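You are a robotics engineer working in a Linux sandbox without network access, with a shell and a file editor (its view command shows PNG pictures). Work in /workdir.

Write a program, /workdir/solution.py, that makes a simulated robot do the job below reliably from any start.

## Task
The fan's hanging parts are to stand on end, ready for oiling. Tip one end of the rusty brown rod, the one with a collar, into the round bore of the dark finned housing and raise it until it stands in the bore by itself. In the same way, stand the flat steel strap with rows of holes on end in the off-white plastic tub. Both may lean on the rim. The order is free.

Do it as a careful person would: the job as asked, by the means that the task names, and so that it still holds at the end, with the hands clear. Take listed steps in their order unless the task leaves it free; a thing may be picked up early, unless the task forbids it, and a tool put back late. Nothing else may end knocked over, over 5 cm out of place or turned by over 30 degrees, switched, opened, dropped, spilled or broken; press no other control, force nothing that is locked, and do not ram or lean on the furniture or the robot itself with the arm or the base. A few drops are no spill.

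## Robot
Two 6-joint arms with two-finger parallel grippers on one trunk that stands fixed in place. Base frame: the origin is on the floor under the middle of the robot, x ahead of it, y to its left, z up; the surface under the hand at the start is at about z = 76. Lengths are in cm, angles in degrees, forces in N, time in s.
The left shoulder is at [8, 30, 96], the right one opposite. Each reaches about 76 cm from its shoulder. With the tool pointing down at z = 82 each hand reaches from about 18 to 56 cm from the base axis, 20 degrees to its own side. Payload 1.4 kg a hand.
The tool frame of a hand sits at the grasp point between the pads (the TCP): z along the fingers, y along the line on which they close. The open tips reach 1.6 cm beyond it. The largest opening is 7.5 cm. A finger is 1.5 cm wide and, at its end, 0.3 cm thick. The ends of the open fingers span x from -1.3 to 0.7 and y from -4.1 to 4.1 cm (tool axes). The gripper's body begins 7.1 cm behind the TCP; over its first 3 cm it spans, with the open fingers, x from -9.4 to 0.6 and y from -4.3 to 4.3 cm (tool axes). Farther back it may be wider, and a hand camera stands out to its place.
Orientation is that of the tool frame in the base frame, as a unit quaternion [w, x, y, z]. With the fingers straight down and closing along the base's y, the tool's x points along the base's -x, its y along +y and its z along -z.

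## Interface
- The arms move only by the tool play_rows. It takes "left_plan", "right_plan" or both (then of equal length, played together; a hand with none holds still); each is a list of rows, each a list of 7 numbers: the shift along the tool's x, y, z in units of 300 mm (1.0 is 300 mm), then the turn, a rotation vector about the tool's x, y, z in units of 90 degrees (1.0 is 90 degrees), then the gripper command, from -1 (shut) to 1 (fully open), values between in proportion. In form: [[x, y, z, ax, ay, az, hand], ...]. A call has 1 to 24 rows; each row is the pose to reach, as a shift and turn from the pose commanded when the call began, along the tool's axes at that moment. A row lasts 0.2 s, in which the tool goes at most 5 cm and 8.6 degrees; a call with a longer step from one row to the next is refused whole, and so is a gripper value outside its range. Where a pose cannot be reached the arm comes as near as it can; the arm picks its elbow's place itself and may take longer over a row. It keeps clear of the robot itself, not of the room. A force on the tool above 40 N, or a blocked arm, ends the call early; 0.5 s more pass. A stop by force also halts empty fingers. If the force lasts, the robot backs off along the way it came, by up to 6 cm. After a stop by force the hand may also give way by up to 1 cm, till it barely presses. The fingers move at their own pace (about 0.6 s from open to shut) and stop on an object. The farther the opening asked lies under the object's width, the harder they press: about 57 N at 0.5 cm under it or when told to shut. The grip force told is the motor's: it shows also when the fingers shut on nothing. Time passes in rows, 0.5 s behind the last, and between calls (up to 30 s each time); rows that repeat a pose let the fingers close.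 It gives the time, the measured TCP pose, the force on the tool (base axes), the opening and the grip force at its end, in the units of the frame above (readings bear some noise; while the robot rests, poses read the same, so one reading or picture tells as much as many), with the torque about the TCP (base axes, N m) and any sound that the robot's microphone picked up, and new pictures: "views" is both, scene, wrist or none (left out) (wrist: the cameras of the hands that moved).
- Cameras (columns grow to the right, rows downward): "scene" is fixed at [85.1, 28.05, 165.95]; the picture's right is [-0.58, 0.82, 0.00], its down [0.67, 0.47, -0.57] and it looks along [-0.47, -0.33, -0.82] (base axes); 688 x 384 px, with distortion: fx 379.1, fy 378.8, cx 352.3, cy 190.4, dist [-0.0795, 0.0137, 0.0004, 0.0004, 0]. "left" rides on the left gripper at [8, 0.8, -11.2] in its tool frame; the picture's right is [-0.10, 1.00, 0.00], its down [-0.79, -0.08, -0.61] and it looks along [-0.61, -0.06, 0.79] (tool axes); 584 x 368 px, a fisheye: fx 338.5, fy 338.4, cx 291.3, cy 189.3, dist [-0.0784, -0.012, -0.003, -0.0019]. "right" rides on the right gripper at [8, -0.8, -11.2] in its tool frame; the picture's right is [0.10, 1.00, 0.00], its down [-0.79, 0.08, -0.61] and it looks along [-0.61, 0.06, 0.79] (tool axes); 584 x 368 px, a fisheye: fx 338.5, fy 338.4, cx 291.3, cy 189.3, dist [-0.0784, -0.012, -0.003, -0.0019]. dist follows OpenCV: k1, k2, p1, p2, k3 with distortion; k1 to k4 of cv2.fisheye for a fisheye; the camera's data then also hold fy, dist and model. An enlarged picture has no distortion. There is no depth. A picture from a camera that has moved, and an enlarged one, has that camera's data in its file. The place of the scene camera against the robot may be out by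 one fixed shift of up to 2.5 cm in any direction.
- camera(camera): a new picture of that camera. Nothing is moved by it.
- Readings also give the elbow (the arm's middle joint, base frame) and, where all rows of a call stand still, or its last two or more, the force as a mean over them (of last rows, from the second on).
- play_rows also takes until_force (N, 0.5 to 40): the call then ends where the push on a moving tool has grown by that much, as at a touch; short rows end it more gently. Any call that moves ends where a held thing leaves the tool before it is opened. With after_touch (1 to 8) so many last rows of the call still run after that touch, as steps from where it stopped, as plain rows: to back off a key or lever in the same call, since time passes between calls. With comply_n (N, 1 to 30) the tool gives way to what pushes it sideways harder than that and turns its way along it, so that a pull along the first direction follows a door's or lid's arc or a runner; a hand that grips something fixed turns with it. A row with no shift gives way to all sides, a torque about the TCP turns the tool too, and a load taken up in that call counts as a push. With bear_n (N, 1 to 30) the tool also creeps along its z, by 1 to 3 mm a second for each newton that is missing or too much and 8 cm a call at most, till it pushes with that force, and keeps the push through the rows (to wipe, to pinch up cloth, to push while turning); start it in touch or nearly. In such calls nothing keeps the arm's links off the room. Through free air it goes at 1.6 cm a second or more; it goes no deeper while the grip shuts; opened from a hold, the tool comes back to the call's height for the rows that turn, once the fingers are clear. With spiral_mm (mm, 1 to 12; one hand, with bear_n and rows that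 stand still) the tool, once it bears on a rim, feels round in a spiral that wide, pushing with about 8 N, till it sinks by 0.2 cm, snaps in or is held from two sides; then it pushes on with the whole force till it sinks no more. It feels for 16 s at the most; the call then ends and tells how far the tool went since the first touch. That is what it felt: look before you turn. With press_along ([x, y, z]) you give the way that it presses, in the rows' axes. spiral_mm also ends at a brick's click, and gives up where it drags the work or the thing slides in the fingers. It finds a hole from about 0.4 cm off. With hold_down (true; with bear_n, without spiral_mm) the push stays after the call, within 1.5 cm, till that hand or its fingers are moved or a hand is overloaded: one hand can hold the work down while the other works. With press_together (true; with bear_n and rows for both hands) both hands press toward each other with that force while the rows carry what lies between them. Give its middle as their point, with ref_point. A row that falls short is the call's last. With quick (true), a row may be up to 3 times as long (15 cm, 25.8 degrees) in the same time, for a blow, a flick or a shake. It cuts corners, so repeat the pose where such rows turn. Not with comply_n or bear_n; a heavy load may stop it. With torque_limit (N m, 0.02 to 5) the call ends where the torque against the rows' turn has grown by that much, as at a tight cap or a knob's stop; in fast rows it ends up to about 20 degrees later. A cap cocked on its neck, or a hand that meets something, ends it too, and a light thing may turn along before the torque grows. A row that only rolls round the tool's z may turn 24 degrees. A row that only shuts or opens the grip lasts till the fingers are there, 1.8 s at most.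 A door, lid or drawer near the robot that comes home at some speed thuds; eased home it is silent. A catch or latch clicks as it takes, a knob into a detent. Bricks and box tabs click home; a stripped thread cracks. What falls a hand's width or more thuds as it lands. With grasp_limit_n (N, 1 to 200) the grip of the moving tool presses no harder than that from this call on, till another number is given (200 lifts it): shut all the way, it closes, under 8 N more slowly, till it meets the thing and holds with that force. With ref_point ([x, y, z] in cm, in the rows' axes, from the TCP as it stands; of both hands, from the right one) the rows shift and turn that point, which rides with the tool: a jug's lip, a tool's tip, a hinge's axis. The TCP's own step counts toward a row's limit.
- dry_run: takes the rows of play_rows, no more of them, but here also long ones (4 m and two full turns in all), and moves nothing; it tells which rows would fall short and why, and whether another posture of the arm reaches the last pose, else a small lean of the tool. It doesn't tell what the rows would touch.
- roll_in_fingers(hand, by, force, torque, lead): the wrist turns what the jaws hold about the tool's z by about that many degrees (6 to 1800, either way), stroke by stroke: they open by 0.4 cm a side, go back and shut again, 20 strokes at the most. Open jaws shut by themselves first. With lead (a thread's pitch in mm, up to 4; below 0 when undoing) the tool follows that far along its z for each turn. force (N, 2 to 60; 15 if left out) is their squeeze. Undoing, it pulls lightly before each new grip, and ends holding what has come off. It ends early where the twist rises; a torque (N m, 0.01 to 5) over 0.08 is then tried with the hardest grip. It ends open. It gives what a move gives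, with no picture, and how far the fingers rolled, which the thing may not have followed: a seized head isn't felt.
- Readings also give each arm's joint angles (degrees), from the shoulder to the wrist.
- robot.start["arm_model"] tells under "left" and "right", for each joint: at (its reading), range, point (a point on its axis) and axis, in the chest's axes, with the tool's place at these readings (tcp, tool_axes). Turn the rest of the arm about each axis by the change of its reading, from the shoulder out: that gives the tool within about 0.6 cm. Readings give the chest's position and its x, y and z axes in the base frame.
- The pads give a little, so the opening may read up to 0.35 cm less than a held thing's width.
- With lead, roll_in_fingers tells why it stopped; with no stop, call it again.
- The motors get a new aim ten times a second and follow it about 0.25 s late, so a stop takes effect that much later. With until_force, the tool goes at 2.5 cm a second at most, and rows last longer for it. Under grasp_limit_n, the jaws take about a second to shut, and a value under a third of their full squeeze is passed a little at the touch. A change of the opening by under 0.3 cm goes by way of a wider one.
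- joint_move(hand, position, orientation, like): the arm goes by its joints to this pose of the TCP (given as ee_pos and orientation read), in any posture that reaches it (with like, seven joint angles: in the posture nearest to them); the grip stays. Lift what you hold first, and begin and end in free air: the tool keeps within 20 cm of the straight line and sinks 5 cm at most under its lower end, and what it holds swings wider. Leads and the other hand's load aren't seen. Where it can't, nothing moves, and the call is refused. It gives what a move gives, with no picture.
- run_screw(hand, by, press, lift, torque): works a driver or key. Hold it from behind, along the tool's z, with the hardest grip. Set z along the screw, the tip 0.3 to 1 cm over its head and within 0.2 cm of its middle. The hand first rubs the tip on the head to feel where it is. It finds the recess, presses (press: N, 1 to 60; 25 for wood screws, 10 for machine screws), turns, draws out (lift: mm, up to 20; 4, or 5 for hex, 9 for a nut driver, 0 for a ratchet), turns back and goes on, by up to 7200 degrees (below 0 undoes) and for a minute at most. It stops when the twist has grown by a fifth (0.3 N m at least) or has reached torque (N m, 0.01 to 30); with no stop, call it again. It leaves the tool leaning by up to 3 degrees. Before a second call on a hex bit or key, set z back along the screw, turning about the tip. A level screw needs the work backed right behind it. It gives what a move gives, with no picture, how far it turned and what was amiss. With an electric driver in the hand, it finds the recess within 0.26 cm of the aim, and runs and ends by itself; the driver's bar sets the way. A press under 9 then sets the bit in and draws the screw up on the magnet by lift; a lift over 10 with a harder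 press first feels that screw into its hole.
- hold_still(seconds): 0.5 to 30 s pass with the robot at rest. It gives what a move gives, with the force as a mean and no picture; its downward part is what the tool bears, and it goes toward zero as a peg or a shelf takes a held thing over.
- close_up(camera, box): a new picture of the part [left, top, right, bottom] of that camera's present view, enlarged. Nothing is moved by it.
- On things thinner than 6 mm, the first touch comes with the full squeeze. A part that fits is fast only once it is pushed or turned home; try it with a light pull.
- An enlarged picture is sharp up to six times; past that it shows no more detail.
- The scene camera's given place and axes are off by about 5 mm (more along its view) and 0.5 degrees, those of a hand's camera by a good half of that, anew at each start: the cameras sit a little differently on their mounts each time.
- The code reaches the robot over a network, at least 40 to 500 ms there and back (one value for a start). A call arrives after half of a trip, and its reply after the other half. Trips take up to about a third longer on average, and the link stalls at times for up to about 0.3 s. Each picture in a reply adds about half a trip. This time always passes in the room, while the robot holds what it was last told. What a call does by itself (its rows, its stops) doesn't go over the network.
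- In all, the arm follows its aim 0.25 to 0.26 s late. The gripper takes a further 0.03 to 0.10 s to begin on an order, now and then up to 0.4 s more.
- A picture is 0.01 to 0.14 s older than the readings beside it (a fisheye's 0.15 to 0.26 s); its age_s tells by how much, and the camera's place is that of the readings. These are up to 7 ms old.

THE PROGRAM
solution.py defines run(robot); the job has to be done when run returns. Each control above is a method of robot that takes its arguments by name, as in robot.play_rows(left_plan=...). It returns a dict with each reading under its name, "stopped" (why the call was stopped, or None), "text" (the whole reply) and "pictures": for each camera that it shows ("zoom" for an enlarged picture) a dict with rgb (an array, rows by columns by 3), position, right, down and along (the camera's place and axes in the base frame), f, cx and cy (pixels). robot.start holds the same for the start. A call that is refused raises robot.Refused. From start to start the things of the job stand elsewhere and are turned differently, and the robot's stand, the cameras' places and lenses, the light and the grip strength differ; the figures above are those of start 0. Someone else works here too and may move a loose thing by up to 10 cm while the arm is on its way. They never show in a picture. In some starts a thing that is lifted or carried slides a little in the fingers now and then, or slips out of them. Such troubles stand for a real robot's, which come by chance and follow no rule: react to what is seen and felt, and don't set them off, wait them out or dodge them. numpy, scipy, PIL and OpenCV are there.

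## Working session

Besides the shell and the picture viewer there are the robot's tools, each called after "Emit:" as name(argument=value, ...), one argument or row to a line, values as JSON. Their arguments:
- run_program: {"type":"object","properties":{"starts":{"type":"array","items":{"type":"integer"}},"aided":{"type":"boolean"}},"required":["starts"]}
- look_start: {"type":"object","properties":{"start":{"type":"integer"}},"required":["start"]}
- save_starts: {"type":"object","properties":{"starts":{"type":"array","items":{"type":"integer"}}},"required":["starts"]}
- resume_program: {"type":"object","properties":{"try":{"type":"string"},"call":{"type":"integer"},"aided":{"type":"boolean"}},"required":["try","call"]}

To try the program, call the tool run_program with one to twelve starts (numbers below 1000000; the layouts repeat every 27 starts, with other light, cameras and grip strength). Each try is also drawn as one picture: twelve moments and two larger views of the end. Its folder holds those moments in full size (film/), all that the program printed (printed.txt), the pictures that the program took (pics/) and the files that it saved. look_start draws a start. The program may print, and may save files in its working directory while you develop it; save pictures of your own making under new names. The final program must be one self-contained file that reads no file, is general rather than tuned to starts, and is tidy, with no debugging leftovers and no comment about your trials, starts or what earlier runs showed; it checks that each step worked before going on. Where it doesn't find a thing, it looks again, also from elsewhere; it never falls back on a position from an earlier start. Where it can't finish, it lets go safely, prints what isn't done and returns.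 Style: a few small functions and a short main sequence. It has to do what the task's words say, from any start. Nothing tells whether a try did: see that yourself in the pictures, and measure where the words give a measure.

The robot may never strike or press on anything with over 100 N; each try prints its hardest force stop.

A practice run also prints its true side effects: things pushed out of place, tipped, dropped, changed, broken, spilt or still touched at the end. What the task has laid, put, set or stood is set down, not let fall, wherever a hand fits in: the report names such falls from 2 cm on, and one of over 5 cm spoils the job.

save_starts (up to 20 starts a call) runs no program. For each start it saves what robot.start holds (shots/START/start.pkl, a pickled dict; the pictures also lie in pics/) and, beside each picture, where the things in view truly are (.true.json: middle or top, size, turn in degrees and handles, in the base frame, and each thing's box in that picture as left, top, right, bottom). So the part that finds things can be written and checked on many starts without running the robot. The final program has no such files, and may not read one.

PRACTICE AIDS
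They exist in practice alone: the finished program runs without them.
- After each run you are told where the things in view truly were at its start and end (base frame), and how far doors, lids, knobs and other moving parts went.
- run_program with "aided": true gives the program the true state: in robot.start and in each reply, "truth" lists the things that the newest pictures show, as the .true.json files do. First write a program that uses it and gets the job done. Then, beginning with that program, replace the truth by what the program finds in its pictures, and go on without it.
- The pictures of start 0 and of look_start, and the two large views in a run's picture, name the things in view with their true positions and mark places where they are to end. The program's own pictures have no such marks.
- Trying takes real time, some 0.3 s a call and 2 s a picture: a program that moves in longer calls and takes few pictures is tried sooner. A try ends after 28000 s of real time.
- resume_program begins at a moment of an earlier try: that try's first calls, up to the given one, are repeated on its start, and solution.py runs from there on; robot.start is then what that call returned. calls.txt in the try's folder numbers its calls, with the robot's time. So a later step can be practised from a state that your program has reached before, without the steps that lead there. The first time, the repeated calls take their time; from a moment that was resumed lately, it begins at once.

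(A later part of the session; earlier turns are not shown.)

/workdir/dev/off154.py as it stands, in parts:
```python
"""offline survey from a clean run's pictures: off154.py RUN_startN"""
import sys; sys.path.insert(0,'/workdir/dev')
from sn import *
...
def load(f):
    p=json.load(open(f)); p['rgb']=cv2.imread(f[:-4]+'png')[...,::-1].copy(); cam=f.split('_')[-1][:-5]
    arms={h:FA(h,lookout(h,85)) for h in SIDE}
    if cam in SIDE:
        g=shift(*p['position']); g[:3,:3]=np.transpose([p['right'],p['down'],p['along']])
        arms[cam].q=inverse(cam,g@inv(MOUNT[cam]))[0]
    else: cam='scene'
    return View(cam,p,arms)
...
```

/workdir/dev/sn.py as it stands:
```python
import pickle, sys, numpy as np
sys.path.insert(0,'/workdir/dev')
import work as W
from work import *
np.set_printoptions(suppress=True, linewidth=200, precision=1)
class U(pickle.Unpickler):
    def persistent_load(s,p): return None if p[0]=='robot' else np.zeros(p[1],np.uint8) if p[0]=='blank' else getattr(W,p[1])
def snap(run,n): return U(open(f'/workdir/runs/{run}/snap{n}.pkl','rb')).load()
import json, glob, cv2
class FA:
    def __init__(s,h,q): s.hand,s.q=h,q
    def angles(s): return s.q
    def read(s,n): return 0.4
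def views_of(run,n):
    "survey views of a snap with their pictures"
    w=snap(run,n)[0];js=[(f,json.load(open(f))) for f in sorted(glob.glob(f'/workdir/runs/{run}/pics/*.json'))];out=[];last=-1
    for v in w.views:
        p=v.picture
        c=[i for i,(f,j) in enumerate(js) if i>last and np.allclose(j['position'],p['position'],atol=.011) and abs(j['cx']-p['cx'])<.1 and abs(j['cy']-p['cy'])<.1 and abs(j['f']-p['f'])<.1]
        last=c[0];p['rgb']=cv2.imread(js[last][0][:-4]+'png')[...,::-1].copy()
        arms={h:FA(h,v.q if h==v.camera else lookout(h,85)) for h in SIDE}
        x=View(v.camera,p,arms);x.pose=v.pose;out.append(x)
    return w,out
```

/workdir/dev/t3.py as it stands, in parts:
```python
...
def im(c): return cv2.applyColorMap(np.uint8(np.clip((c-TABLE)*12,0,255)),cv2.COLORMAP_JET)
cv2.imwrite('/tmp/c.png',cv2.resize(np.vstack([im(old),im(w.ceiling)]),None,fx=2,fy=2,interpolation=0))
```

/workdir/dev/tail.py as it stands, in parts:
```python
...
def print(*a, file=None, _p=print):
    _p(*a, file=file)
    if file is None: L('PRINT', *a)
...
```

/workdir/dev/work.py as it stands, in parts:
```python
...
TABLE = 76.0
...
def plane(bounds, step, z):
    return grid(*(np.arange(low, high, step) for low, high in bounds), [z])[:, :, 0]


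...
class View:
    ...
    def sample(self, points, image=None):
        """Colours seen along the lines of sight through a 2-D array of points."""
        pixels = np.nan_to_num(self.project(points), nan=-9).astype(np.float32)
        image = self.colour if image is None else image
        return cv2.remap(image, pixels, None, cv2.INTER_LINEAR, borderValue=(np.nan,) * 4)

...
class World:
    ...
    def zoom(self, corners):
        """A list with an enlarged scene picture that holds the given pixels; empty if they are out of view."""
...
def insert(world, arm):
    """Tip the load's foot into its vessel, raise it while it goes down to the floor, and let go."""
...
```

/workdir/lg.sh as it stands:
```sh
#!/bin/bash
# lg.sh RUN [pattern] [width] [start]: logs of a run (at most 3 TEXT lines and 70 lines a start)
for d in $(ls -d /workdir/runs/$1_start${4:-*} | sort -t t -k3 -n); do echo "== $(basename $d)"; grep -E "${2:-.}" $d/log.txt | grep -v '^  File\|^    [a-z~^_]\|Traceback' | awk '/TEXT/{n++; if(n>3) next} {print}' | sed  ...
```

Emit:
run_program(
  starts=[186,181,163,164,165,166,167,168,169,170,171,180],
)

```text
start 186: the program ran to its end; ended at 393 s after 253 calls; force stops 0; side effects: none; picture: runs/058_start186/film.png
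truly, at the start (base frame, cm): short rusty down-rod middle [45.1, -6.9, 77.5], turned -101.0 degrees; bore of the finned housing top [78.1, 30.8, 75.9], turned 135.0 degrees; slotted strap middle [55.4, 12.7, 76.2], turned 136.0 degrees; plastic tub middle [80.5, -14.1, 80.3], turned -25.0 degrees; grey fan top cover middle [30.8, 41.0, 83.3], turned 175.0 degrees; grey fan stator middle [30.8, 41.0, 85.3], turned 175.0 degrees; grey fan bottom cover middle [30.8, 41.0, 79.4], turned 175.0 degrees; combination pliers middle [41.5, 43.4, 76.7], turned -99.0 degrees; combination pliers handle middle [43.3, 44.3, 76.7], turned to 0.0 degrees (shut 0.0, open 32.0); notebook middle [30.5, 45.9, 76.8], turned 95.0 degrees; hexagonal pot middle [55.0, 43.0, 78.0], turned 141.0 degrees; short screwdriver middle [47.6, 47.8, 77.0], turned -83.0 degrees; thin screwdriver middle [59.7, 35.1, 76.6], turned -98.0 degrees; pin punch middle [39.6, 53.7, 76.4], turned -92.0 degrees; old capacitor middle [34.5, 61.4, 77.0], turned 107.0 degrees; steel scale pan middle [25.7, 60.5, 81.6], turned 135.0 degrees
truly, at the end (base frame, cm): short rusty down-rod middle [73.8, 30.5, 91.2], turned -173.0 degrees; slotted strap middle [76.0, -15.1, 83.2], turned -80.0 degrees; plastic tub middle [79.9, -14.5, 80.3], turned -25.0 degrees; wire scale middle [19.0, 57.9, 77.7], turned 115.0 degrees; steel scale pan middle [25.7, 60.5, 81.6], turned 135.0 degrees; fan canopy middle [14.3, 68.4, 78.5], turned 135.0 degrees; grey fan top cover middle [30.8, 41.0, 83.3], turned 175.0 degrees; bunch of burnt copper wire middle [29.2, 72.1, 87.9], turned -135.0 degrees; grey fan stator middle [30.8, 41.0, 85.3], turned 175.0 degrees; bunch of burnt copper wire middle [26.5, 74.7, 87.9], turned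 135.0 degrees; grey fan bottom cover middle [30.8, 41.0, 79.4], turned 175.0 degrees; notebook middle [30.5, 45.9, 76.8], turned 95.0 degrees; winder crank middle [29.2, 75.0, 86.7], turned to 0.0 degrees (shut 0.0, open 360.0); bunch of burnt copper wire middle [31.9, 74.7, 87.9], turned -45.0 degrees; bunch of burnt copper wire middle [29.2, 77.4, 87.9], turned 45.0 degrees; old capacitor middle [34.5, 61.4, 77.0], turned 107.0 degrees
truly, parts that move: combination pliers handle turns from 0 (shut) to 32 (open) degrees: 0 at the start, 0 to 0 on the way, 0 at the end; tare key slides from 0 (shut) to 2 (open) mm: -0 at the start, -0 to -0 on the way, -0 at the end; turn counter turns from 0 (shut) to 360 (open) degrees: 0 at the start, 0 to 0 on the way, 0 at the end; winder crank turns from 0 (shut) to 360 (open) degrees: 0 at the start, 0 to 0 on the way, 0 at the end
Done: the strap in the tub.
Done: the rod in the housing.

start 181: the program ran to its end; ended at 465 s after 235 calls; force stops 0; side effects: none; picture: runs/058_start181/film.png
truly, at the start (base frame, cm): short rusty down-rod middle [36.0, 6.1, 77.5], turned 149.0 degrees; bore of the finned housing top [78.1, 37.8, 75.9], turned 135.0 degrees; slotted strap middle [62.2, 31.9, 76.2], turned 132.0 degrees; plastic tub middle [77.5, -8.9, 80.3], turned 153.0 degrees; grey fan top cover middle [30.8, 48.1, 83.3], turned 175.0 degrees; grey fan stator middle [30.8, 48.1, 85.3], turned 175.0 degrees; grey fan bottom cover middle [30.8, 48.1, 79.4], turned 175.0 degrees; combination pliers handle middle [43.3, 51.4, 76.7], turned to 0.0 degrees (shut 0.0, open 32.0); combination pliers middle [41.5, 50.5, 76.7], turned -99.0 degrees; notebook middle [30.5, 53.0, 76.8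], turned 95.0 degrees; hexagonal pot middle [55.0, 50.1, 78.0], turned 141.0 degrees; thin screwdriver middle [59.7, 42.2, 76.6], turned -98.0 degrees; short screwdriver middle [47.6, 54.9, 77.0], turned -83.0 degrees; pin punch middle [39.6, 60.8, 76.4], turned -92.0 degrees; parts tray middle [67.2, 10.6, 77.2], turned 135.0 degrees; old capacitor middle [34.5, 68.5, 77.0], turned 107.0 degrees
truly, at the end (base frame, cm): short rusty down-rod middle [74.2, 36.5, 91.2], turned -168.0 degrees; slotted strap middle [77.3, -8.9, 81.6], turned 102.0 degrees; plastic tub middle [78.6, -8.6, 80.3], turned 154.0 degrees; tare key middle [10.3, 60.9, 78.1], slid to -0.0 (shut 0.0, open 0.2); grey fan top cover middle [30.8, 48.1, 83.3], turned 175.0 degrees; wire scale middle [19.0, 65.0, 77.7], turned 115.0 degrees; grey fan stator middle [30.8, 48.1, 85.3], turned 175.0 degrees; steel scale pan middle [25.7, 67.6, 81.6], turned 135.0 degrees; grey fan bottom cover middle [30.8, 48.1, 79.4], turned 175.0 degrees; fan canopy middle [14.3, 75.5, 78.5], turned 135.0 degrees; notebook middle [30.5, 53.0, 76.8], turned 95.0 degrees; bunch of burnt copper wire middle [29.2, 79.2, 87.9], turned -135.0 degrees; bunch of burnt copper wire middle [26.5, 81.8, 87.9], turned 135.0 degrees; winder crank middle [29.2, 82.1, 86.7], turned to 0.0 degrees (shut 0.0, open 360.0); bunch of burnt copper wire middle [31.9, 81.8, 87.9], turned -45.0 degrees; old capacitor middle [34.5, 68.5, 77.0], turned 107.0 degrees
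truly, parts that move: combination pliers handle turns from 0 (shut) to 32 (open) degrees: 0 at the start, 0 to 0 on the way, 0 at the end; tare key slides from 0 (shut) to 2 (open) mm: -0 at the start, -0 to -0 on the way, -0 at the end; turn counter turns from 0 (shut) to 360 (open) degrees: 0 at the start, 0 to 0 on the way, 0 at the end; winder crank turns from 0 (shut) to 360 (open) degrees: 0 at the start, 0 to 0 on the way, 0 at the end
Done: the strap in the tub.
Done: the rod in the housing.

start 163: the program ran to its end; ended at 343 s after 182 calls; force stops 0; side effects: none; picture: runs/058_start163/film.png
truly, at the start (base frame, cm): short rusty down-rod middle [20.3, -13.1, 77.5], turned -167.0 degrees; bore of the finned housing top [59.0, -49.9, 75.9], turned 45.0 degrees; slotted strap middle [45.8, -16.7, 76.2], turned 128.0 degrees; plastic tub middle [18.0, -56.6, 80.3], turned 41.0 degrees; parts tray middle [31.8, -38.9, 77.2], turned 45.0 degrees; slot insulating paper middle [45.1, -53.9, 76.0]; thin screwdriver middle [63.4, -31.5, 76.6], turned 172.0 degrees; finned motor housing middle [60.6, -51.4, 82.7], turned 45.0 degrees; hexagonal pot middle [71.3, -26.7, 78.0], turned 51.0 degrees; leather wallet middle [40.0, -63.0, 77.4], turned 31.0 degrees; combination pliers handle middle [72.6, -15.0, 76.7], turned to 0.0 degrees (shut 0.0, open 32.0); combination pliers middle [71.7, -13.2, 76.7], turned 171.0 degrees; grey fan top cover middle [69.3, -2.5, 83.3], turned 85.0 degrees; grey fan stator middle [69.3, -2.5, 85.3], turned 85.0 degrees; grey fan bottom cover middle [69.3, -2.5, 79.4], turned 85.0 degrees; short screwdriver middle [76.1, -19.3, 77.0], turned -173.0 degrees
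truly, at the end (base frame, cm): short rusty down-rod middle [58.8, -45.7, 91.2], turned 103.0 degrees; bore of the finned housing top [59.0, -49.9, 75.9], turned 45.0 degrees; slotted strap middle [19.0, -56.9, 81.6], turned 80.0 degrees; plastic tub middle [17.7, -56.6, 80.3], turned 42.0 degrees; rewound fan stator middle [7.1, -77.8, 83.7], turned 115.0 degrees; rewound fan bottom cover middle [7.1, -77.8, 77.8], turned 115.0 degrees; oil can middle [-13.1, -77.5, 85.3], turned 65.0 degrees; parts tray middle [31.8, -38.9, 77.2], turned 45.0 degrees; leather wallet middle [40.0, -63.0, 77.4], turned 31.0 degrees
truly, parts that move: combination pliers handle turns from 0 (shut) to 32 (open) degrees: 0 at the start, 0 to 0 on the way, 0 at the end
Done: the strap in the tub.
Done: the rod in the housing.

start 164: the program ran to its end; ended at 270 s after 169 calls; force stops 0; side effects: none; picture: runs/058_start164/film.png
truly, at the start (base frame, cm): short rusty down-rod middle [22.9, -7.8, 77.5], turned -129.0 degrees; slotted strap middle [52.0, 17.7, 76.2], turned -42.0 degrees; plastic tub middle [52.6, -31.5, 80.3], turned 109.0 degrees; grey fan top cover middle [50.8, 42.2, 83.3], turned 130.0 degrees; grey fan stator middle [50.8, 42.2, 85.3], turned 130.0 degrees; grey fan bottom cover middle [50.8, 42.2, 79.4], turned 130.0 degrees; notebook middle [54.0, 45.9, 76.8], turned 50.0 degrees; parts tray middle [50.0, -10.0, 77.2], turned 90.0 degrees; combination pliers middle [60.1, 36.4, 76.7], turned -144.0 degrees; combination pliers handle middle [62.0, 35.7, 76.7], turned to 0.0 degrees (shut 0.0, open 32.0); hexagonal pot middle [69.3, 26.5, 78.0], turned 96.0 degrees; short screwdriver middle [67.4, 35.2, 77.0], turned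 -128.0 degrees; rewound fan stator middle [60.0, -55.0, 83.7], turned 160.0 degrees; pin punch middle [66.0, 45.0, 76.4], turned -137.0 degrees; rewound fan bottom cover middle [60.0, -55.0, 77.8], turned 160.0 degrees; thin screwdriver middle [67.1, 17.6, 76.6], turned -143.0 degrees
truly, at the end (base frame, cm): short rusty down-rod middle [72.9, 2.6, 91.1], turned 165.0 degrees; slotted strap middle [49.3, -28.3, 83.3], turned 47.0 degrees; plastic tub middle [52.3, -31.1, 80.3], turned 110.0 degrees; oil can middle [45.5, -69.0, 85.3], turned 110.0 degrees
truly, parts that move: combination pliers handle turns from 0 (shut) to 32 (open) degrees: 0 at the start, 0 to 0 on the way, 0 at the end; tare key slides from 0 (shut) to 2 (open) mm: -0 at the start, -0 to -0 on the way, -0 at the end
Done: the strap in the tub.
Done: the rod in the housing.

start 165: the program ran to its end; ended at 456 s after 260 calls; force stops 0; side effects: screwdriver red was pushed out of place; picture: runs/058_start165/film.png
truly, at the start (base frame, cm): short rusty down-rod middle [35.2, 11.1, 77.5], turned -36.0 degrees; bore of the finned housing top [49.9, 59.0, 75.9], turned 135.0 degrees; slotted strap middle [15.1, 49.1, 76.2], turned 117.0 degrees; plastic tub middle [51.6, 18.1, 80.3], turned -134.0 degrees; parts tray middle [38.9, 31.8, 77.2], turned 135.0 degrees; slot insulating paper middle [53.9, 45.1, 76.0]; leather wallet middle [63.0, 40.0, 77.4], turned 121.0 degrees; finned motor housing middle [51.4, 60.6, 82.7], turned 135.0 degrees; thin screwdriver middle [31.5, 63.4, 76.6], turned -98.0 degrees; oil can middle [77.5, -13.1, 85.3], turned 155.0 degrees; burnt fan stator middle [79.9, 34.6, 83.7], turned 155.0 degrees; burnt fan bottom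 cover middle [79.9, 34.6, 77.8], turned 155.0 degrees; hexagonal pot middle [26.7, 71.3, 78.0], turned 141.0 degrees
truly, at the end (base frame, cm): short rusty down-rod middle [46.9, 61.8, 90.1], turned 155.0 degrees; slotted strap middle [56.9, 17.3, 83.4], turned -103.0 degrees; plastic tub middle [52.8, 18.1, 80.3], turned -136.0 degrees; grey fan top cover middle [2.5, 69.3, 83.3], turned 175.0 degrees; grey fan stator middle [2.5, 69.3, 85.3], turned 175.0 degrees; grey fan bottom cover middle [2.5, 69.3, 79.4], turned 175.0 degrees; combination pliers middle [13.2, 71.7, 76.7], turned -99.0 degrees; combination pliers handle middle [15.0, 72.6, 76.7], turned to 0.0 degrees (shut 0.0, open 32.0); notebook middle [2.2, 74.2, 76.8], turned 95.0 degrees; hexagonal pot middle [26.7, 71.3, 78.0], turned 141.0 degrees; short screwdriver middle [19.3, 76.1, 77.0], turned -83.0 degrees; thin screwdriver middle [31.5, 64.0, 76.6], turned -100.0 degrees; pin punch middle [11.3, 82.0, 76.4], turned -92.0 degrees; steel scale pan middle [-2.5, 88.8, 81.6], turned 135.0 degrees
truly, parts that move: combination pliers handle turns from 0 (shut) to 32 (open) degrees: 0 at the start, 0 to 0 on the way, 0 at the end
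stopped in row 13 (left hand): the held thing left the tool; the commanded pose is now the measured one
Done: the strap in the tub.
Done: the rod in the housing.

start 166: the program ran to its end; ended at 359 s after 215 calls; force stops 0; side effects: none; picture: runs/058_start166/film.png
truly, at the start (base frame, cm): short rusty down-rod middle [32.8, -25.1, 77.5], turned -69.0 degrees; bore of the finned housing top [77.0, 1.5, 75.9], turned 90.0 degrees; slotted strap middle [51.4, 21.4, 76.2], turned -178.0 degrees; plastic tub middle [49.8, -32.2, 80.3], turned -65.0 degrees; grey fan top cover middle [50.8, 42.2, 83.3], turned 130.0 degrees; grey fan stator middle [50.8, 42.2, 85.3], turned 130.0 degrees; grey fan bottom cover middle [50.8, 42.2, 79.4], turned 130.0 degrees; notebook middle [54.0, 45.9, 76.8], turned 50.0 degrees; combination pliers middle [60.1, 36.4, 76.7], turned -144.0 degrees; parts tray middle [50.0, -10.0, 77.2], turned 90.0 degrees; combination pliers handle middle [62.0, 35.7, 76.7], turned to 0.0 degrees (shut 0.0, open 32.0); hexagonal pot middle [69.3, 26.5, 78.0], turned 96.0 degrees; short screwdriver middle [67.4, 35.2, 77.0], turned -128.0 degrees; pin punch middle [66.0, 45.0, 76.4], turned -137.0 degrees; rewound fan stator middle [60.0, -55.0, 83.7], turned 160.0 degrees; thin screwdriver middle [67.1, 17.6, 76.6], turned -143.0 degrees
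truly, at the end (base frame, cm): short rusty down-rod middle [73.0, 1.4, 89.9], turned -173.0 degrees; slotted strap middle [49.7, -31.6, 81.6], turned -152.0 degrees; plastic tub middle [50.4, -32.8, 80.3], turned -62.0 degrees; oil can middle [45.5, -69.0, 85.3], turned 110.0 degrees
truly, parts that move: combination pliers handle turns from 0 (shut) to 32 (open) degrees: 0 at the start, 0 to 0 on the way, 0 at the end; tare key slides from 0 (shut) to 2 (open) mm: -0 at the start, -0 to -0 on the way, -0 at the end
Done: the strap in the tub.
Done: the rod in the housing.

start 167: the program ran to its end; ended at 338 s after 185 calls; force stops 0; side effects: none; picture: runs/058_start167/film.png
truly, at the start (base frame, cm): short rusty down-rod middle [24.2, 8.7, 77.4], turned 142.0 degrees; bore of the finned housing top [77.0, 11.5, 75.9], turned 90.0 degrees; slotted strap middle [43.4, 28.8, 76.2], turned 24.0 degrees; plastic tub middle [43.3, -23.3, 80.3], turned -32.0 degrees; grey fan top cover middle [50.8, 52.2, 83.3], turned 130.0 degrees; grey fan stator middle [50.8, 52.2, 85.3], turned 130.0 degrees; grey fan bottom cover middle [50.8, 52.2, 79.4], turned 130.0 degrees; rewound fan stator middle [60.0, -45.0, 83.7], turned 160.0 degrees; rewound fan bottom cover middle [60.0, -45.0, 77.8], turned 160.0 degrees; oil can middle [45.5, -59.0, 85.3], turned 110.0 degrees; combination pliers handle middle [62.0, 45.7, 76.7], turned to 0.0 degrees (shut 0.0, open 32.0); combination pliers middle [60.1, 46.4, 76.7], turned -144.0 degrees; notebook middle [54.0, 55.9, 76.8], turned 50.0 degrees; thin screwdriver middle [67.1, 27.6, 76.6], turned -143.0 degrees; hexagonal pot middle [69.3, 36.5, 78.0], turned 96.0 degrees; parts tray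 middle [50.0, 0.0, 77.2], turned 90.0 degrees
truly, at the end (base frame, cm): short rusty down-rod middle [73.3, 13.3, 91.2], turned 158.0 degrees; bore of the finned housing top [77.0, 11.5, 75.9], turned 90.0 degrees; slotted strap middle [45.9, -26.5, 83.4], turned 34.0 degrees; plastic tub middle [43.4, -23.4, 80.3], turned -32.0 degrees; oil can middle [45.5, -59.0, 85.3], turned 110.0 degrees
truly, parts that move: combination pliers handle turns from 0 (shut) to 32 (open) degrees: 0 at the start, 0 to 0 on the way, 0 at the end; tare key slides from 0 (shut) to 2 (open) mm: -0 at the start, -0 to -0 on the way, -0 at the end
Done: the strap in the tub.
Done: the rod in the housing.

start 168: the program ran to its end; ended at 258 s after 149 calls; force stops 0; side effects: none; picture: runs/058_start168/film.png
truly, at the start (base frame, cm): short rusty down-rod middle [28.8, 35.7, 77.5], turned 104.0 degrees; bore of the finned housing top [77.0, 11.5, 75.9], turned 90.0 degrees; slotted strap middle [40.8, 21.6, 76.2], turned 166.0 degrees; plastic tub middle [44.0, -23.8, 80.3], turned -9.0 degrees; grey fan top cover middle [50.8, 52.2, 83.3], turned 130.0 degrees; grey fan stator middle [50.8, 52.2, 85.3], turned 130.0 degrees; grey fan bottom cover middle [50.8, 52.2, 79.4], turned 130.0 degrees; rewound fan stator middle [60.0, -45.0, 83.7], turned 160.0 degrees; rewound fan bottom cover middle [60.0, -45.0, 77.8], turned 160.0 degrees; oil can middle [45.5, -59.0, 85.3], turned 110.0 degrees; combination pliers handle middle [62.0, 45.7, 76.7], turned to 0.0 degrees (shut 0.0, open 32.0); combination pliers middle [60.1, 46.4, 76.7], turned -144.0 degrees; notebook middle [54.0, 55.9, 76.8], turned 50.0 degrees; thin screwdriver middle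 [67.1, 27.6, 76.6], turned -143.0 degrees; hexagonal pot middle [69.3, 36.5, 78.0], turned 96.0 degrees; parts tray middle [50.0, 0.0, 77.2], turned 90.0 degrees
truly, at the end (base frame, cm): short rusty down-rod middle [72.7, 11.6, 91.2], turned -168.0 degrees; slotted strap middle [47.0, -27.0, 83.3], turned 37.0 degrees; plastic tub middle [44.5, -24.1, 80.3], turned -11.0 degrees; oil can middle [45.5, -59.0, 85.3], turned 110.0 degrees
truly, parts that move: combination pliers handle turns from 0 (shut) to 32 (open) degrees: 0 at the start, 0 to 0 on the way, 0 at the end; tare key slides from 0 (shut) to 2 (open) mm: -0 at the start, -0 to -0 on the way, -0 at the end
Done: the strap in the tub.
Done: the rod in the housing.

start 169: the program ran to its end; ended at 607 s after 294 calls; force stops 0; side effects: none; picture: runs/058_start169/film.png
truly, at the start (base frame, cm): short rusty down-rod middle [32.3, -9.7, 77.5], turned 85.0 degrees; bore of the finned housing top [52.0, -64.0, 75.9], turned 45.0 degrees; slotted strap middle [41.0, -45.5, 76.2], turned -116.0 degrees; plastic tub middle [6.0, -62.7, 80.3], turned 107.0 degrees; grey fan top cover middle [62.2, -16.7, 83.3], turned 85.0 degrees; grey fan stator middle [62.2, -16.7, 85.3], turned 85.0 degrees; grey fan bottom cover middle [62.2, -16.7, 79.4], turned 85.0 degrees; thin screwdriver middle [56.4, -45.6, 76.6], turned 172.0 degrees; combination pliers handle middle [65.5, -29.1, 76.7], turned to 0.0 degrees (shut 0.0, open 32.0); combination pliers middle [64.7, -27.4, 76.7], turned 171.0 degrees; hexagonal pot middle [64.2, -40.9, 78.0], turned 51.0 degrees; parts tray middle [24.7, -53.0, 77.2], turned 45.0 degrees; notebook middle [67.1, -16.3, 76.8], turned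 5.0 degrees; short screwdriver middle [69.0, -33.4, 77.0], turned -173.0 degrees; finned motor housing middle [53.5, -65.5, 82.7], turned 45.0 degrees; pin punch middle [74.9, -25.4, 76.4], turned 178.0 degrees
truly, at the end (base frame, cm): short rusty down-rod middle [49.5, -61.0, 89.9], turned 134.0 degrees; slotted strap middle [2.6, -65.8, 83.3], turned -49.0 degrees; plastic tub middle [5.6, -63.2, 80.3], turned 109.0 degrees; parts tray middle [24.7, -53.0, 77.2], turned 45.0 degrees; slot insulating paper middle [38.0, -68.0, 76.0]; leather wallet middle [32.9, -77.1, 77.4], turned 31.0 degrees
truly, parts that move: combination pliers handle turns from 0 (shut) to 32 (open) degrees: 0 at the start, 0 to 0 on the way, 0 at the end; tare key slides from 0 (shut) to 2 (open) mm: -0 at the start, -0 to -0 on the way, -0 at the end
stopped in row 1 (right hand): the held thing left the tool; the commanded pose is now the measured one
stopped in row 6 (right hand): the held thing left the tool; the commanded pose is now the measured one
Done: the strap in the tub.
Done: the rod in the housing.

start 170: the program ran to its end; ended at 528 s after 301 calls; force stops 0; side effects: none; picture: runs/058_start170/film.png
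truly, at the start (base frame, cm): short rusty down-rod middle [55.2, -20.5, 77.4], turned -101.0 degrees; bore of the finned housing top [78.1, 30.8, 75.9], turned 135.0 degrees; slotted strap middle [44.8, 15.5, 76.2], turned 162.0 degrees; plastic tub middle [80.3, -10.0, 80.3], turned 130.0 degrees; grey fan top cover middle [30.8, 41.0, 83.3], turned 175.0 degrees; grey fan stator middle [30.8, 41.0, 85.3], turned 175.0 degrees; grey fan bottom cover middle [30.8, 41.0, 79.4], turned 175.0 degrees; combination pliers middle [41.5, 43.4, 76.7], turned -99.0 degrees; combination pliers handle middle [43.3, 44.3, 76.7], turned to 0.0 degrees (shut 0.0, open 32.0); notebook middle [30.5, 45.9, 76.8], turned 95.0 degrees; hexagonal pot middle [55.0, 43.0, 78.0], turned 141.0 degrees; short screwdriver middle [47.6, 47.8, 77.0], turned -83.0 degrees; thin screwdriver middle [59.7, 35.1, 76.6], turned -98.0 degrees; pin punch middle [39.6, 53.7, 76.4], turned -92.0 degrees; old capacitor middle [34.5, 61.4, 77.0], turned 107.0 degrees; steel scale pan middle [25.7, 60.5, 81.6], turned 135.0 degrees
truly, at the end (base frame, cm): short rusty down-rod middle [74.0, 30.1, 91.1], turned -179.0 degrees; bore of the finned housing top [78.1, 30.8, 75.9], turned 135.0 degrees; slotted strap middle [76.8, -12.5, 83.3], turned -54.0 degrees; plastic tub middle [80.0, -10.1, 80.3], turned 130.0 degrees; tare key middle [10.3, 53.8, 78.1], slid to -0.0 (shut 0.0, open 0.2); wire scale middle [19.0, 57.9, 77.7], turned 115.0 degrees; steel scale pan middle [25.7, 60.5, 81.6], turned 135.0 degrees; fan canopy middle [14.3, 68.4, 78.5], turned 135.0 degrees; grey fan top cover middle [30.8, 41.0, 83.3], turned 175.0 degrees; bunch of burnt copper wire middle [29.2, 72.1, 87.9],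 turned -135.0 degrees; grey fan stator middle [30.8, 41.0, 85.3], turned 175.0 degrees; bunch of burnt copper wire middle [26.5, 74.7, 87.9], turned 135.0 degrees; grey fan bottom cover middle [30.8, 41.0, 79.4], turned 175.0 degrees; notebook middle [30.5, 45.9, 76.8], turned 95.0 degrees; winder crank middle [29.2, 75.0, 86.7], turned to 0.0 degrees (shut 0.0, open 360.0); bunch of burnt copper wire middle [31.9, 74.7, 87.9], turned -45.0 degrees
truly, parts that move: combination pliers handle turns from 0 (shut) to 32 (open) degrees: 0 at the start, 0 to 0 on the way, 0 at the end; tare key slides from 0 (shut) to 2 (open) mm: -0 at the start, -0 to -0 on the way, -0 at the end; turn counter turns from 0 (shut) to 360 (open) degrees: 0 at the start, 0 to 0 on the way, 0 at the end; winder crank turns from 0 (shut) to 360 (open) degrees: 0 at the start, 0 to 0 on the way, 0 at the end
stopped in row 24 (left hand): the arm was blocked; the commanded pose is now the measured one
Done: the strap in the tub.
Done: the rod in the housing.

start 171: the program ran to its end; ended at 231 s after 147 calls; force stops 0; side effects: none; picture: runs/058_start171/film.png
truly, at the start (base frame, cm): short rusty down-rod middle [25.3, -7.1, 77.4], turned 88.0 degrees; bore of the finned housing top [62.6, -46.3, 75.9], turned 45.0 degrees; slotted strap middle [50.8, -14.8, 76.2], turned -104.0 degrees; plastic tub middle [24.1, -55.6, 80.3], turned 74.0 degrees; parts tray middle [35.4, -35.4, 77.2], turned 45.0 degrees; slot insulating paper middle [48.6, -50.3, 76.0]; finned motor housing middle [64.1, -47.9, 82.7], turned 45.0 degrees; leather wallet middle [43.5, -59.4, 77.4], turned 31.0 degrees; thin screwdriver middle [67.0, -27.9, 76.6], turned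 172.0 degrees; hexagonal pot middle [74.8, -23.2, 78.0], turned 51.0 degrees; combination pliers handle middle [76.2, -11.5, 76.7], turned to 0.0 degrees (shut 0.0, open 32.0); combination pliers middle [75.3, -9.7, 76.7], turned 171.0 degrees; grey fan top cover middle [72.8, 1.0, 83.3], turned 85.0 degrees; grey fan stator middle [72.8, 1.0, 85.3], turned 85.0 degrees
truly, at the end (base frame, cm): short rusty down-rod middle [60.8, -50.2, 91.2], turned -125.0 degrees; bore of the finned housing top [62.6, -46.3, 75.9], turned 45.0 degrees; slotted strap middle [25.3, -56.2, 81.6], turned -95.0 degrees; plastic tub middle [24.0, -56.1, 80.3], turned 72.0 degrees; rewound fan stator middle [10.6, -74.2, 83.7], turned 115.0 degrees; rewound fan bottom cover middle [10.6, -74.2, 77.8], turned 115.0 degrees; oil can middle [-9.6, -73.9, 85.3], turned 65.0 degrees; parts tray middle [35.4, -35.4, 77.2], turned 45.0 degrees; leather wallet middle [43.5, -59.4, 77.4], turned 31.0 degrees; burnt fan stator middle [38.2, -76.4, 83.7], turned 65.0 degrees
truly, parts that move: combination pliers handle turns from 0 (shut) to 32 (open) degrees: 0 at the start, 0 to 0 on the way, 0 at the end
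Done: the strap in the tub.
Done: the rod in the housing.

start 180: the program ran to its end; ended at 841 s after 409 calls; force stops 0; side effects: none; picture: runs/058_start180/film.png
truly, at the start (base frame, cm): short rusty down-rod middle [17.4, 14.3, 77.4], turned -90.0 degrees; bore of the finned housing top [53.4, 55.5, 75.9], turned 135.0 degrees; slotted strap middle [17.9, 49.0, 76.2], turned -121.0 degrees; plastic tub middle [52.7, 6.0, 80.3], turned 158.0 degrees; parts tray middle [42.4, 28.3, 77.2], turned 135.0 degrees; slot insulating paper middle [57.4, 41.6, 76.0]; leather wallet middle [66.5, 36.4, 77.4], turned 121.0 degrees; finned motor housing middle [54.9, 57.0, 82.7], turned 135.0 degrees; thin screwdriver middle [35.0, 59.9, 76.6], turned -98.0 degrees; hexagonal pot middle [30.3, 67.7, 78.0], turned 141.0 degrees; oil can middle [81.0, -16.6, 85.3], turned 155.0 degrees; burnt fan stator middle [83.4, 31.1, 83.7], turned 155.0 degrees
truly, at the end (base frame, cm): short rusty down-rod middle [51.5, 59.2, 91.2], turned 148.0 degrees; bore of the finned housing top [53.4, 55.6, 75.9], turned 134.0 degrees; slotted strap middle [57.2, 4.7, 83.3], turned -116.0 degrees; plastic tub middle [53.5, 6.0, 80.3], turned 155.0 degrees; grey fan top cover middle [6.1, 65.8, 83.3], turned 175.0 degrees; grey fan stator middle [6.1, 65.8, 85.3], turned 175.0 degrees; grey fan bottom cover middle [6.1, 65.8, 79.4], turned 175.0 degrees; notebook middle [5.7, 70.6, 76.8], turned 95.0 degrees; combination pliers middle [16.8, 68.2, 76.7], turned -99.0 degrees; combination pliers handle middle [18.5, 69.1, 76.7], turned to 0.0 degrees (shut 0.0, open 32.0); hexagonal pot middle [30.2, 67.7, 78.0], turned 141.0 degrees; short screwdriver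 middle [22.8, 72.5, 77.0], turned -83.0 degrees; pin punch middle [14.8, 78.5, 76.4], turned -92.0 degrees; thin screwdriver middle [35.2, 60.0, 76.6], turned -95.0 degrees; steel scale pan middle [1.0, 85.3, 81.6], turned 135.0 degrees; wire scale middle [-5.7, 82.6, 77.7], turned 115.0 degrees
truly, parts that move: combination pliers handle turns from 0 (shut) to 32 (open) degrees: 0 at the start, 0 to 0 on the way, 0 at the end
the left hand does not hold the strap
stopped in row 1 (left hand): the held thing left the tool; the commanded pose is now the measured one
stopped in row 6 (left hand): the held thing left the tool; the commanded pose is now the measured one
stopped in row 6 (left hand): the held thing left the tool; the commanded pose is now the measured one
stopped in row 14 (left hand): the held thing left the tool; the commanded pose is now the measured one
Done: the strap in the tub.
Done: the rod in the housing.
```

```bash
cd /workdir; ./lg.sh 058 'PLAN|STOPPED|HOVER|Error|TEXT|slid|nudged|fallen|  rod|  strap|lifted' 170 165; grep -B3 -A3 "STOPPED.*blocked" runs/058_start170/log.txt | cut -c1-170
```

```text
== 058_start165
37 strap [16.7 48.8 76.4] hd 26 tilt -0 
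37 rod [36.1 10.6 77.4] hd 143 tilt -0 
37 PLAN strap take 0.1 l turn180 off3.5 side-0 pitch12 SLIDE -> [21. 52.8 76.4] hd 15 tilt -0 (5s)
64 slid 1.6/0.8/7 1.5/1.2/11 1.5/1.7/13 1.5/1.3/9 1.5/1.0/8 1.6/0.7/5 1.6/0.4/2 1.8/0.2/7 9.1/-0.5/3 [21. 52.8 76.4] hd 15 tilt -0 
64 PLAN strap take 0.3 l turn180 off4.7 side-0 pitch12 STAND (1s)
83 lifted l w 4.30 g 51 F [0.8 -0.6 -4. ] lag [0.2 -0.1 -0.8] q4 -1.3/-1.1 | load [21.5 53.1 82.4] hd -165 tilt -0 
84 STOPPED play_rows stopped in row 13 (left hand): the held thing left the tool; the comma [(0.0, 40.3), (0.48, 0.0)] []
122 strap [30.5 55.6 76.4] hd 28 tilt -0 
122 rod [36. 10.8 77.4] hd 143 tilt -0 
122 PLAN rod take 0.0 l turn0 off3 side-0 pitch0 STAND (1s)
144 lifted l w 2.35 g 52 F [-3.7 0.7 -7.8] lag [0.2 -0.1 -1.7] q4 -2.8/-2.2 | load [36.6 10.5 82.9] hd 143 tilt -1 
148 HOVER face-168 lean270 tilt9/9 cost 0.7 l w 2.35 g 52 F [0.1 -0.3 -1. ] lag [-0.1 -0. -4. ] q4 6.1/5.2
170 PLAN strap take 1.6 l turn180 off-4 side-0 pitch0 RELAY -> [23.8 54.1 76.4] hd 117 tilt -0 (5s)
195 lifted l w 4.33 g 51 F [-2.7 -3.3 -4.6] lag [-0.1 -0.2 -0.4] q4 -0.2/-0.0 | load [31.6 56.7 100.6] hd -153 tilt 3 
211 PLAN strap take 0.0 l turn0 off4.7 side-0 pitch12 STAND (1s)
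232 lifted l w 4.36 g 51 F [1.9 0. -3.3] lag [-0.3 -0.3 -0.5] q4 -0.3/-0.1 | load [23.9 54.4 83.2] hd 116 tilt 0 
236 HOVER face165 lean180 tilt10/10 cost 0.8 l w 4.34 g 50 F [-4.7 1.8 -2.9] lag [-1. 0.2 -1.6] q4 2.9/1.5
189   344s   grip l w 2.26 g 60 F [-3.2  0.7  6.2] lag [ 0.1 -0.6  1.5]
191   346s   swung rod 2.9
191   346s   lifted l w 2.19 g 56 F [ 0.8  0.  -6.9] lag [-0.2 -0.3 -2.2] q4 -2.8/-1.5 | load [37.6  6.3 82.8] hd 85 tilt 0 
192   353s STOPPED play_rows stopped in row 24 (left hand): the arm was blocked; the commanded pose [(2.19, 54.8), (5.46, 0.0)] []
193   354s PRINT stopped in row 24 (left hand): the arm was blocked; the commanded pose is now the measured one
193   354s   lifted l w 2.19 g 55 F [-4.6  1.  -8.4] lag [-1.2 -0.  -4.2] q4 4.0/4.3 | load [ 63.5  24.5 101.6] hd 114 tilt 45 
195   362s   before sink l w 2.19 g 54 F [ 0.6  0.1 -3. ] lag [-0.1 -0.6 -0.8] q4 -2.2/-1.3 | load [37.1  6.7 85.4] hd 85 tilt 0 
```

View /workdir/runs/058_start165/film.png

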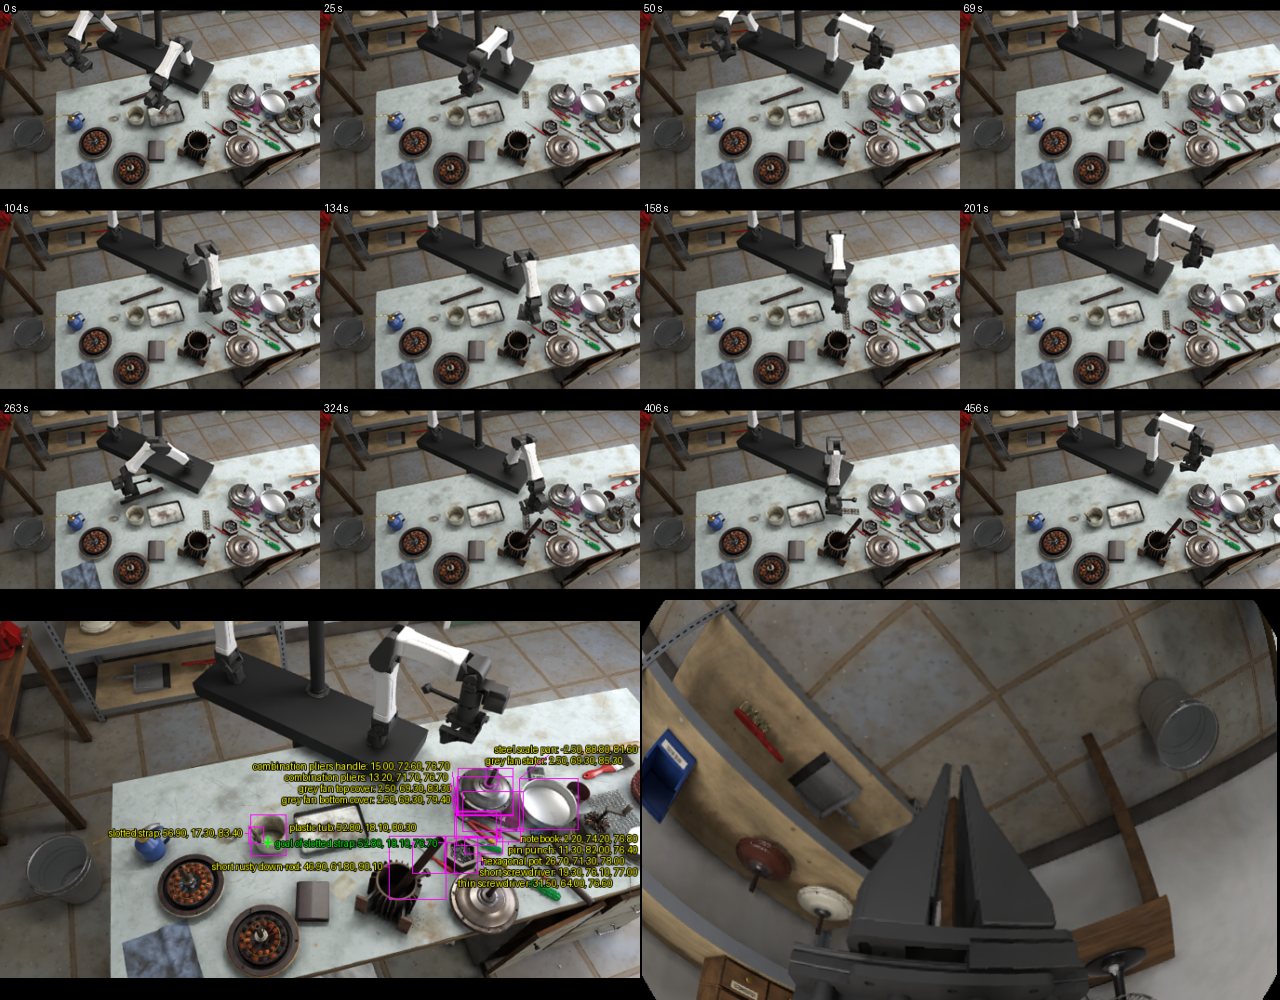

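```bash
cd /workdir; cat > /tmp/c.py <<'E'
import sys; sys.path.insert(0,'/workdir/dev')
from off154 import *
run=sys.argv[1]; cx,cy=map(float,sys.argv[2:4])
pts=plane(np.array([[cx-16,cx+16],[cy-14,cy+8]]),0.1,TABLE+0.5); ims=[]
for f in sorted(glob.glob(f'/workdir/runs/{run}/pics/*zoom.json')):
    v=load(f); im=v.sample(pts,v.picture['rgb'].astype(np.float32))
    if np.isfinite(im[...,0]).mean()>0.6:
        im=np.nan_to_num(im).astype(np.uint8)[...,::-1].copy(); cv2.putText(im,f.split('/')[-1][:3],(3,16),0,0.6,(0,0,255),2); ims.append(im)
print(len(ims)); ims=ims[:12]+[ims[0]*0]*(-len(ims[:12])%6)
cv2.imwrite('/tmp/c.png',np.vstack([np.hstack(ims[i:i+6]) for i in range(0,len(ims),6)]))
E
python3 /tmp/c.py 058_start165 32 63
```

```text
11
```

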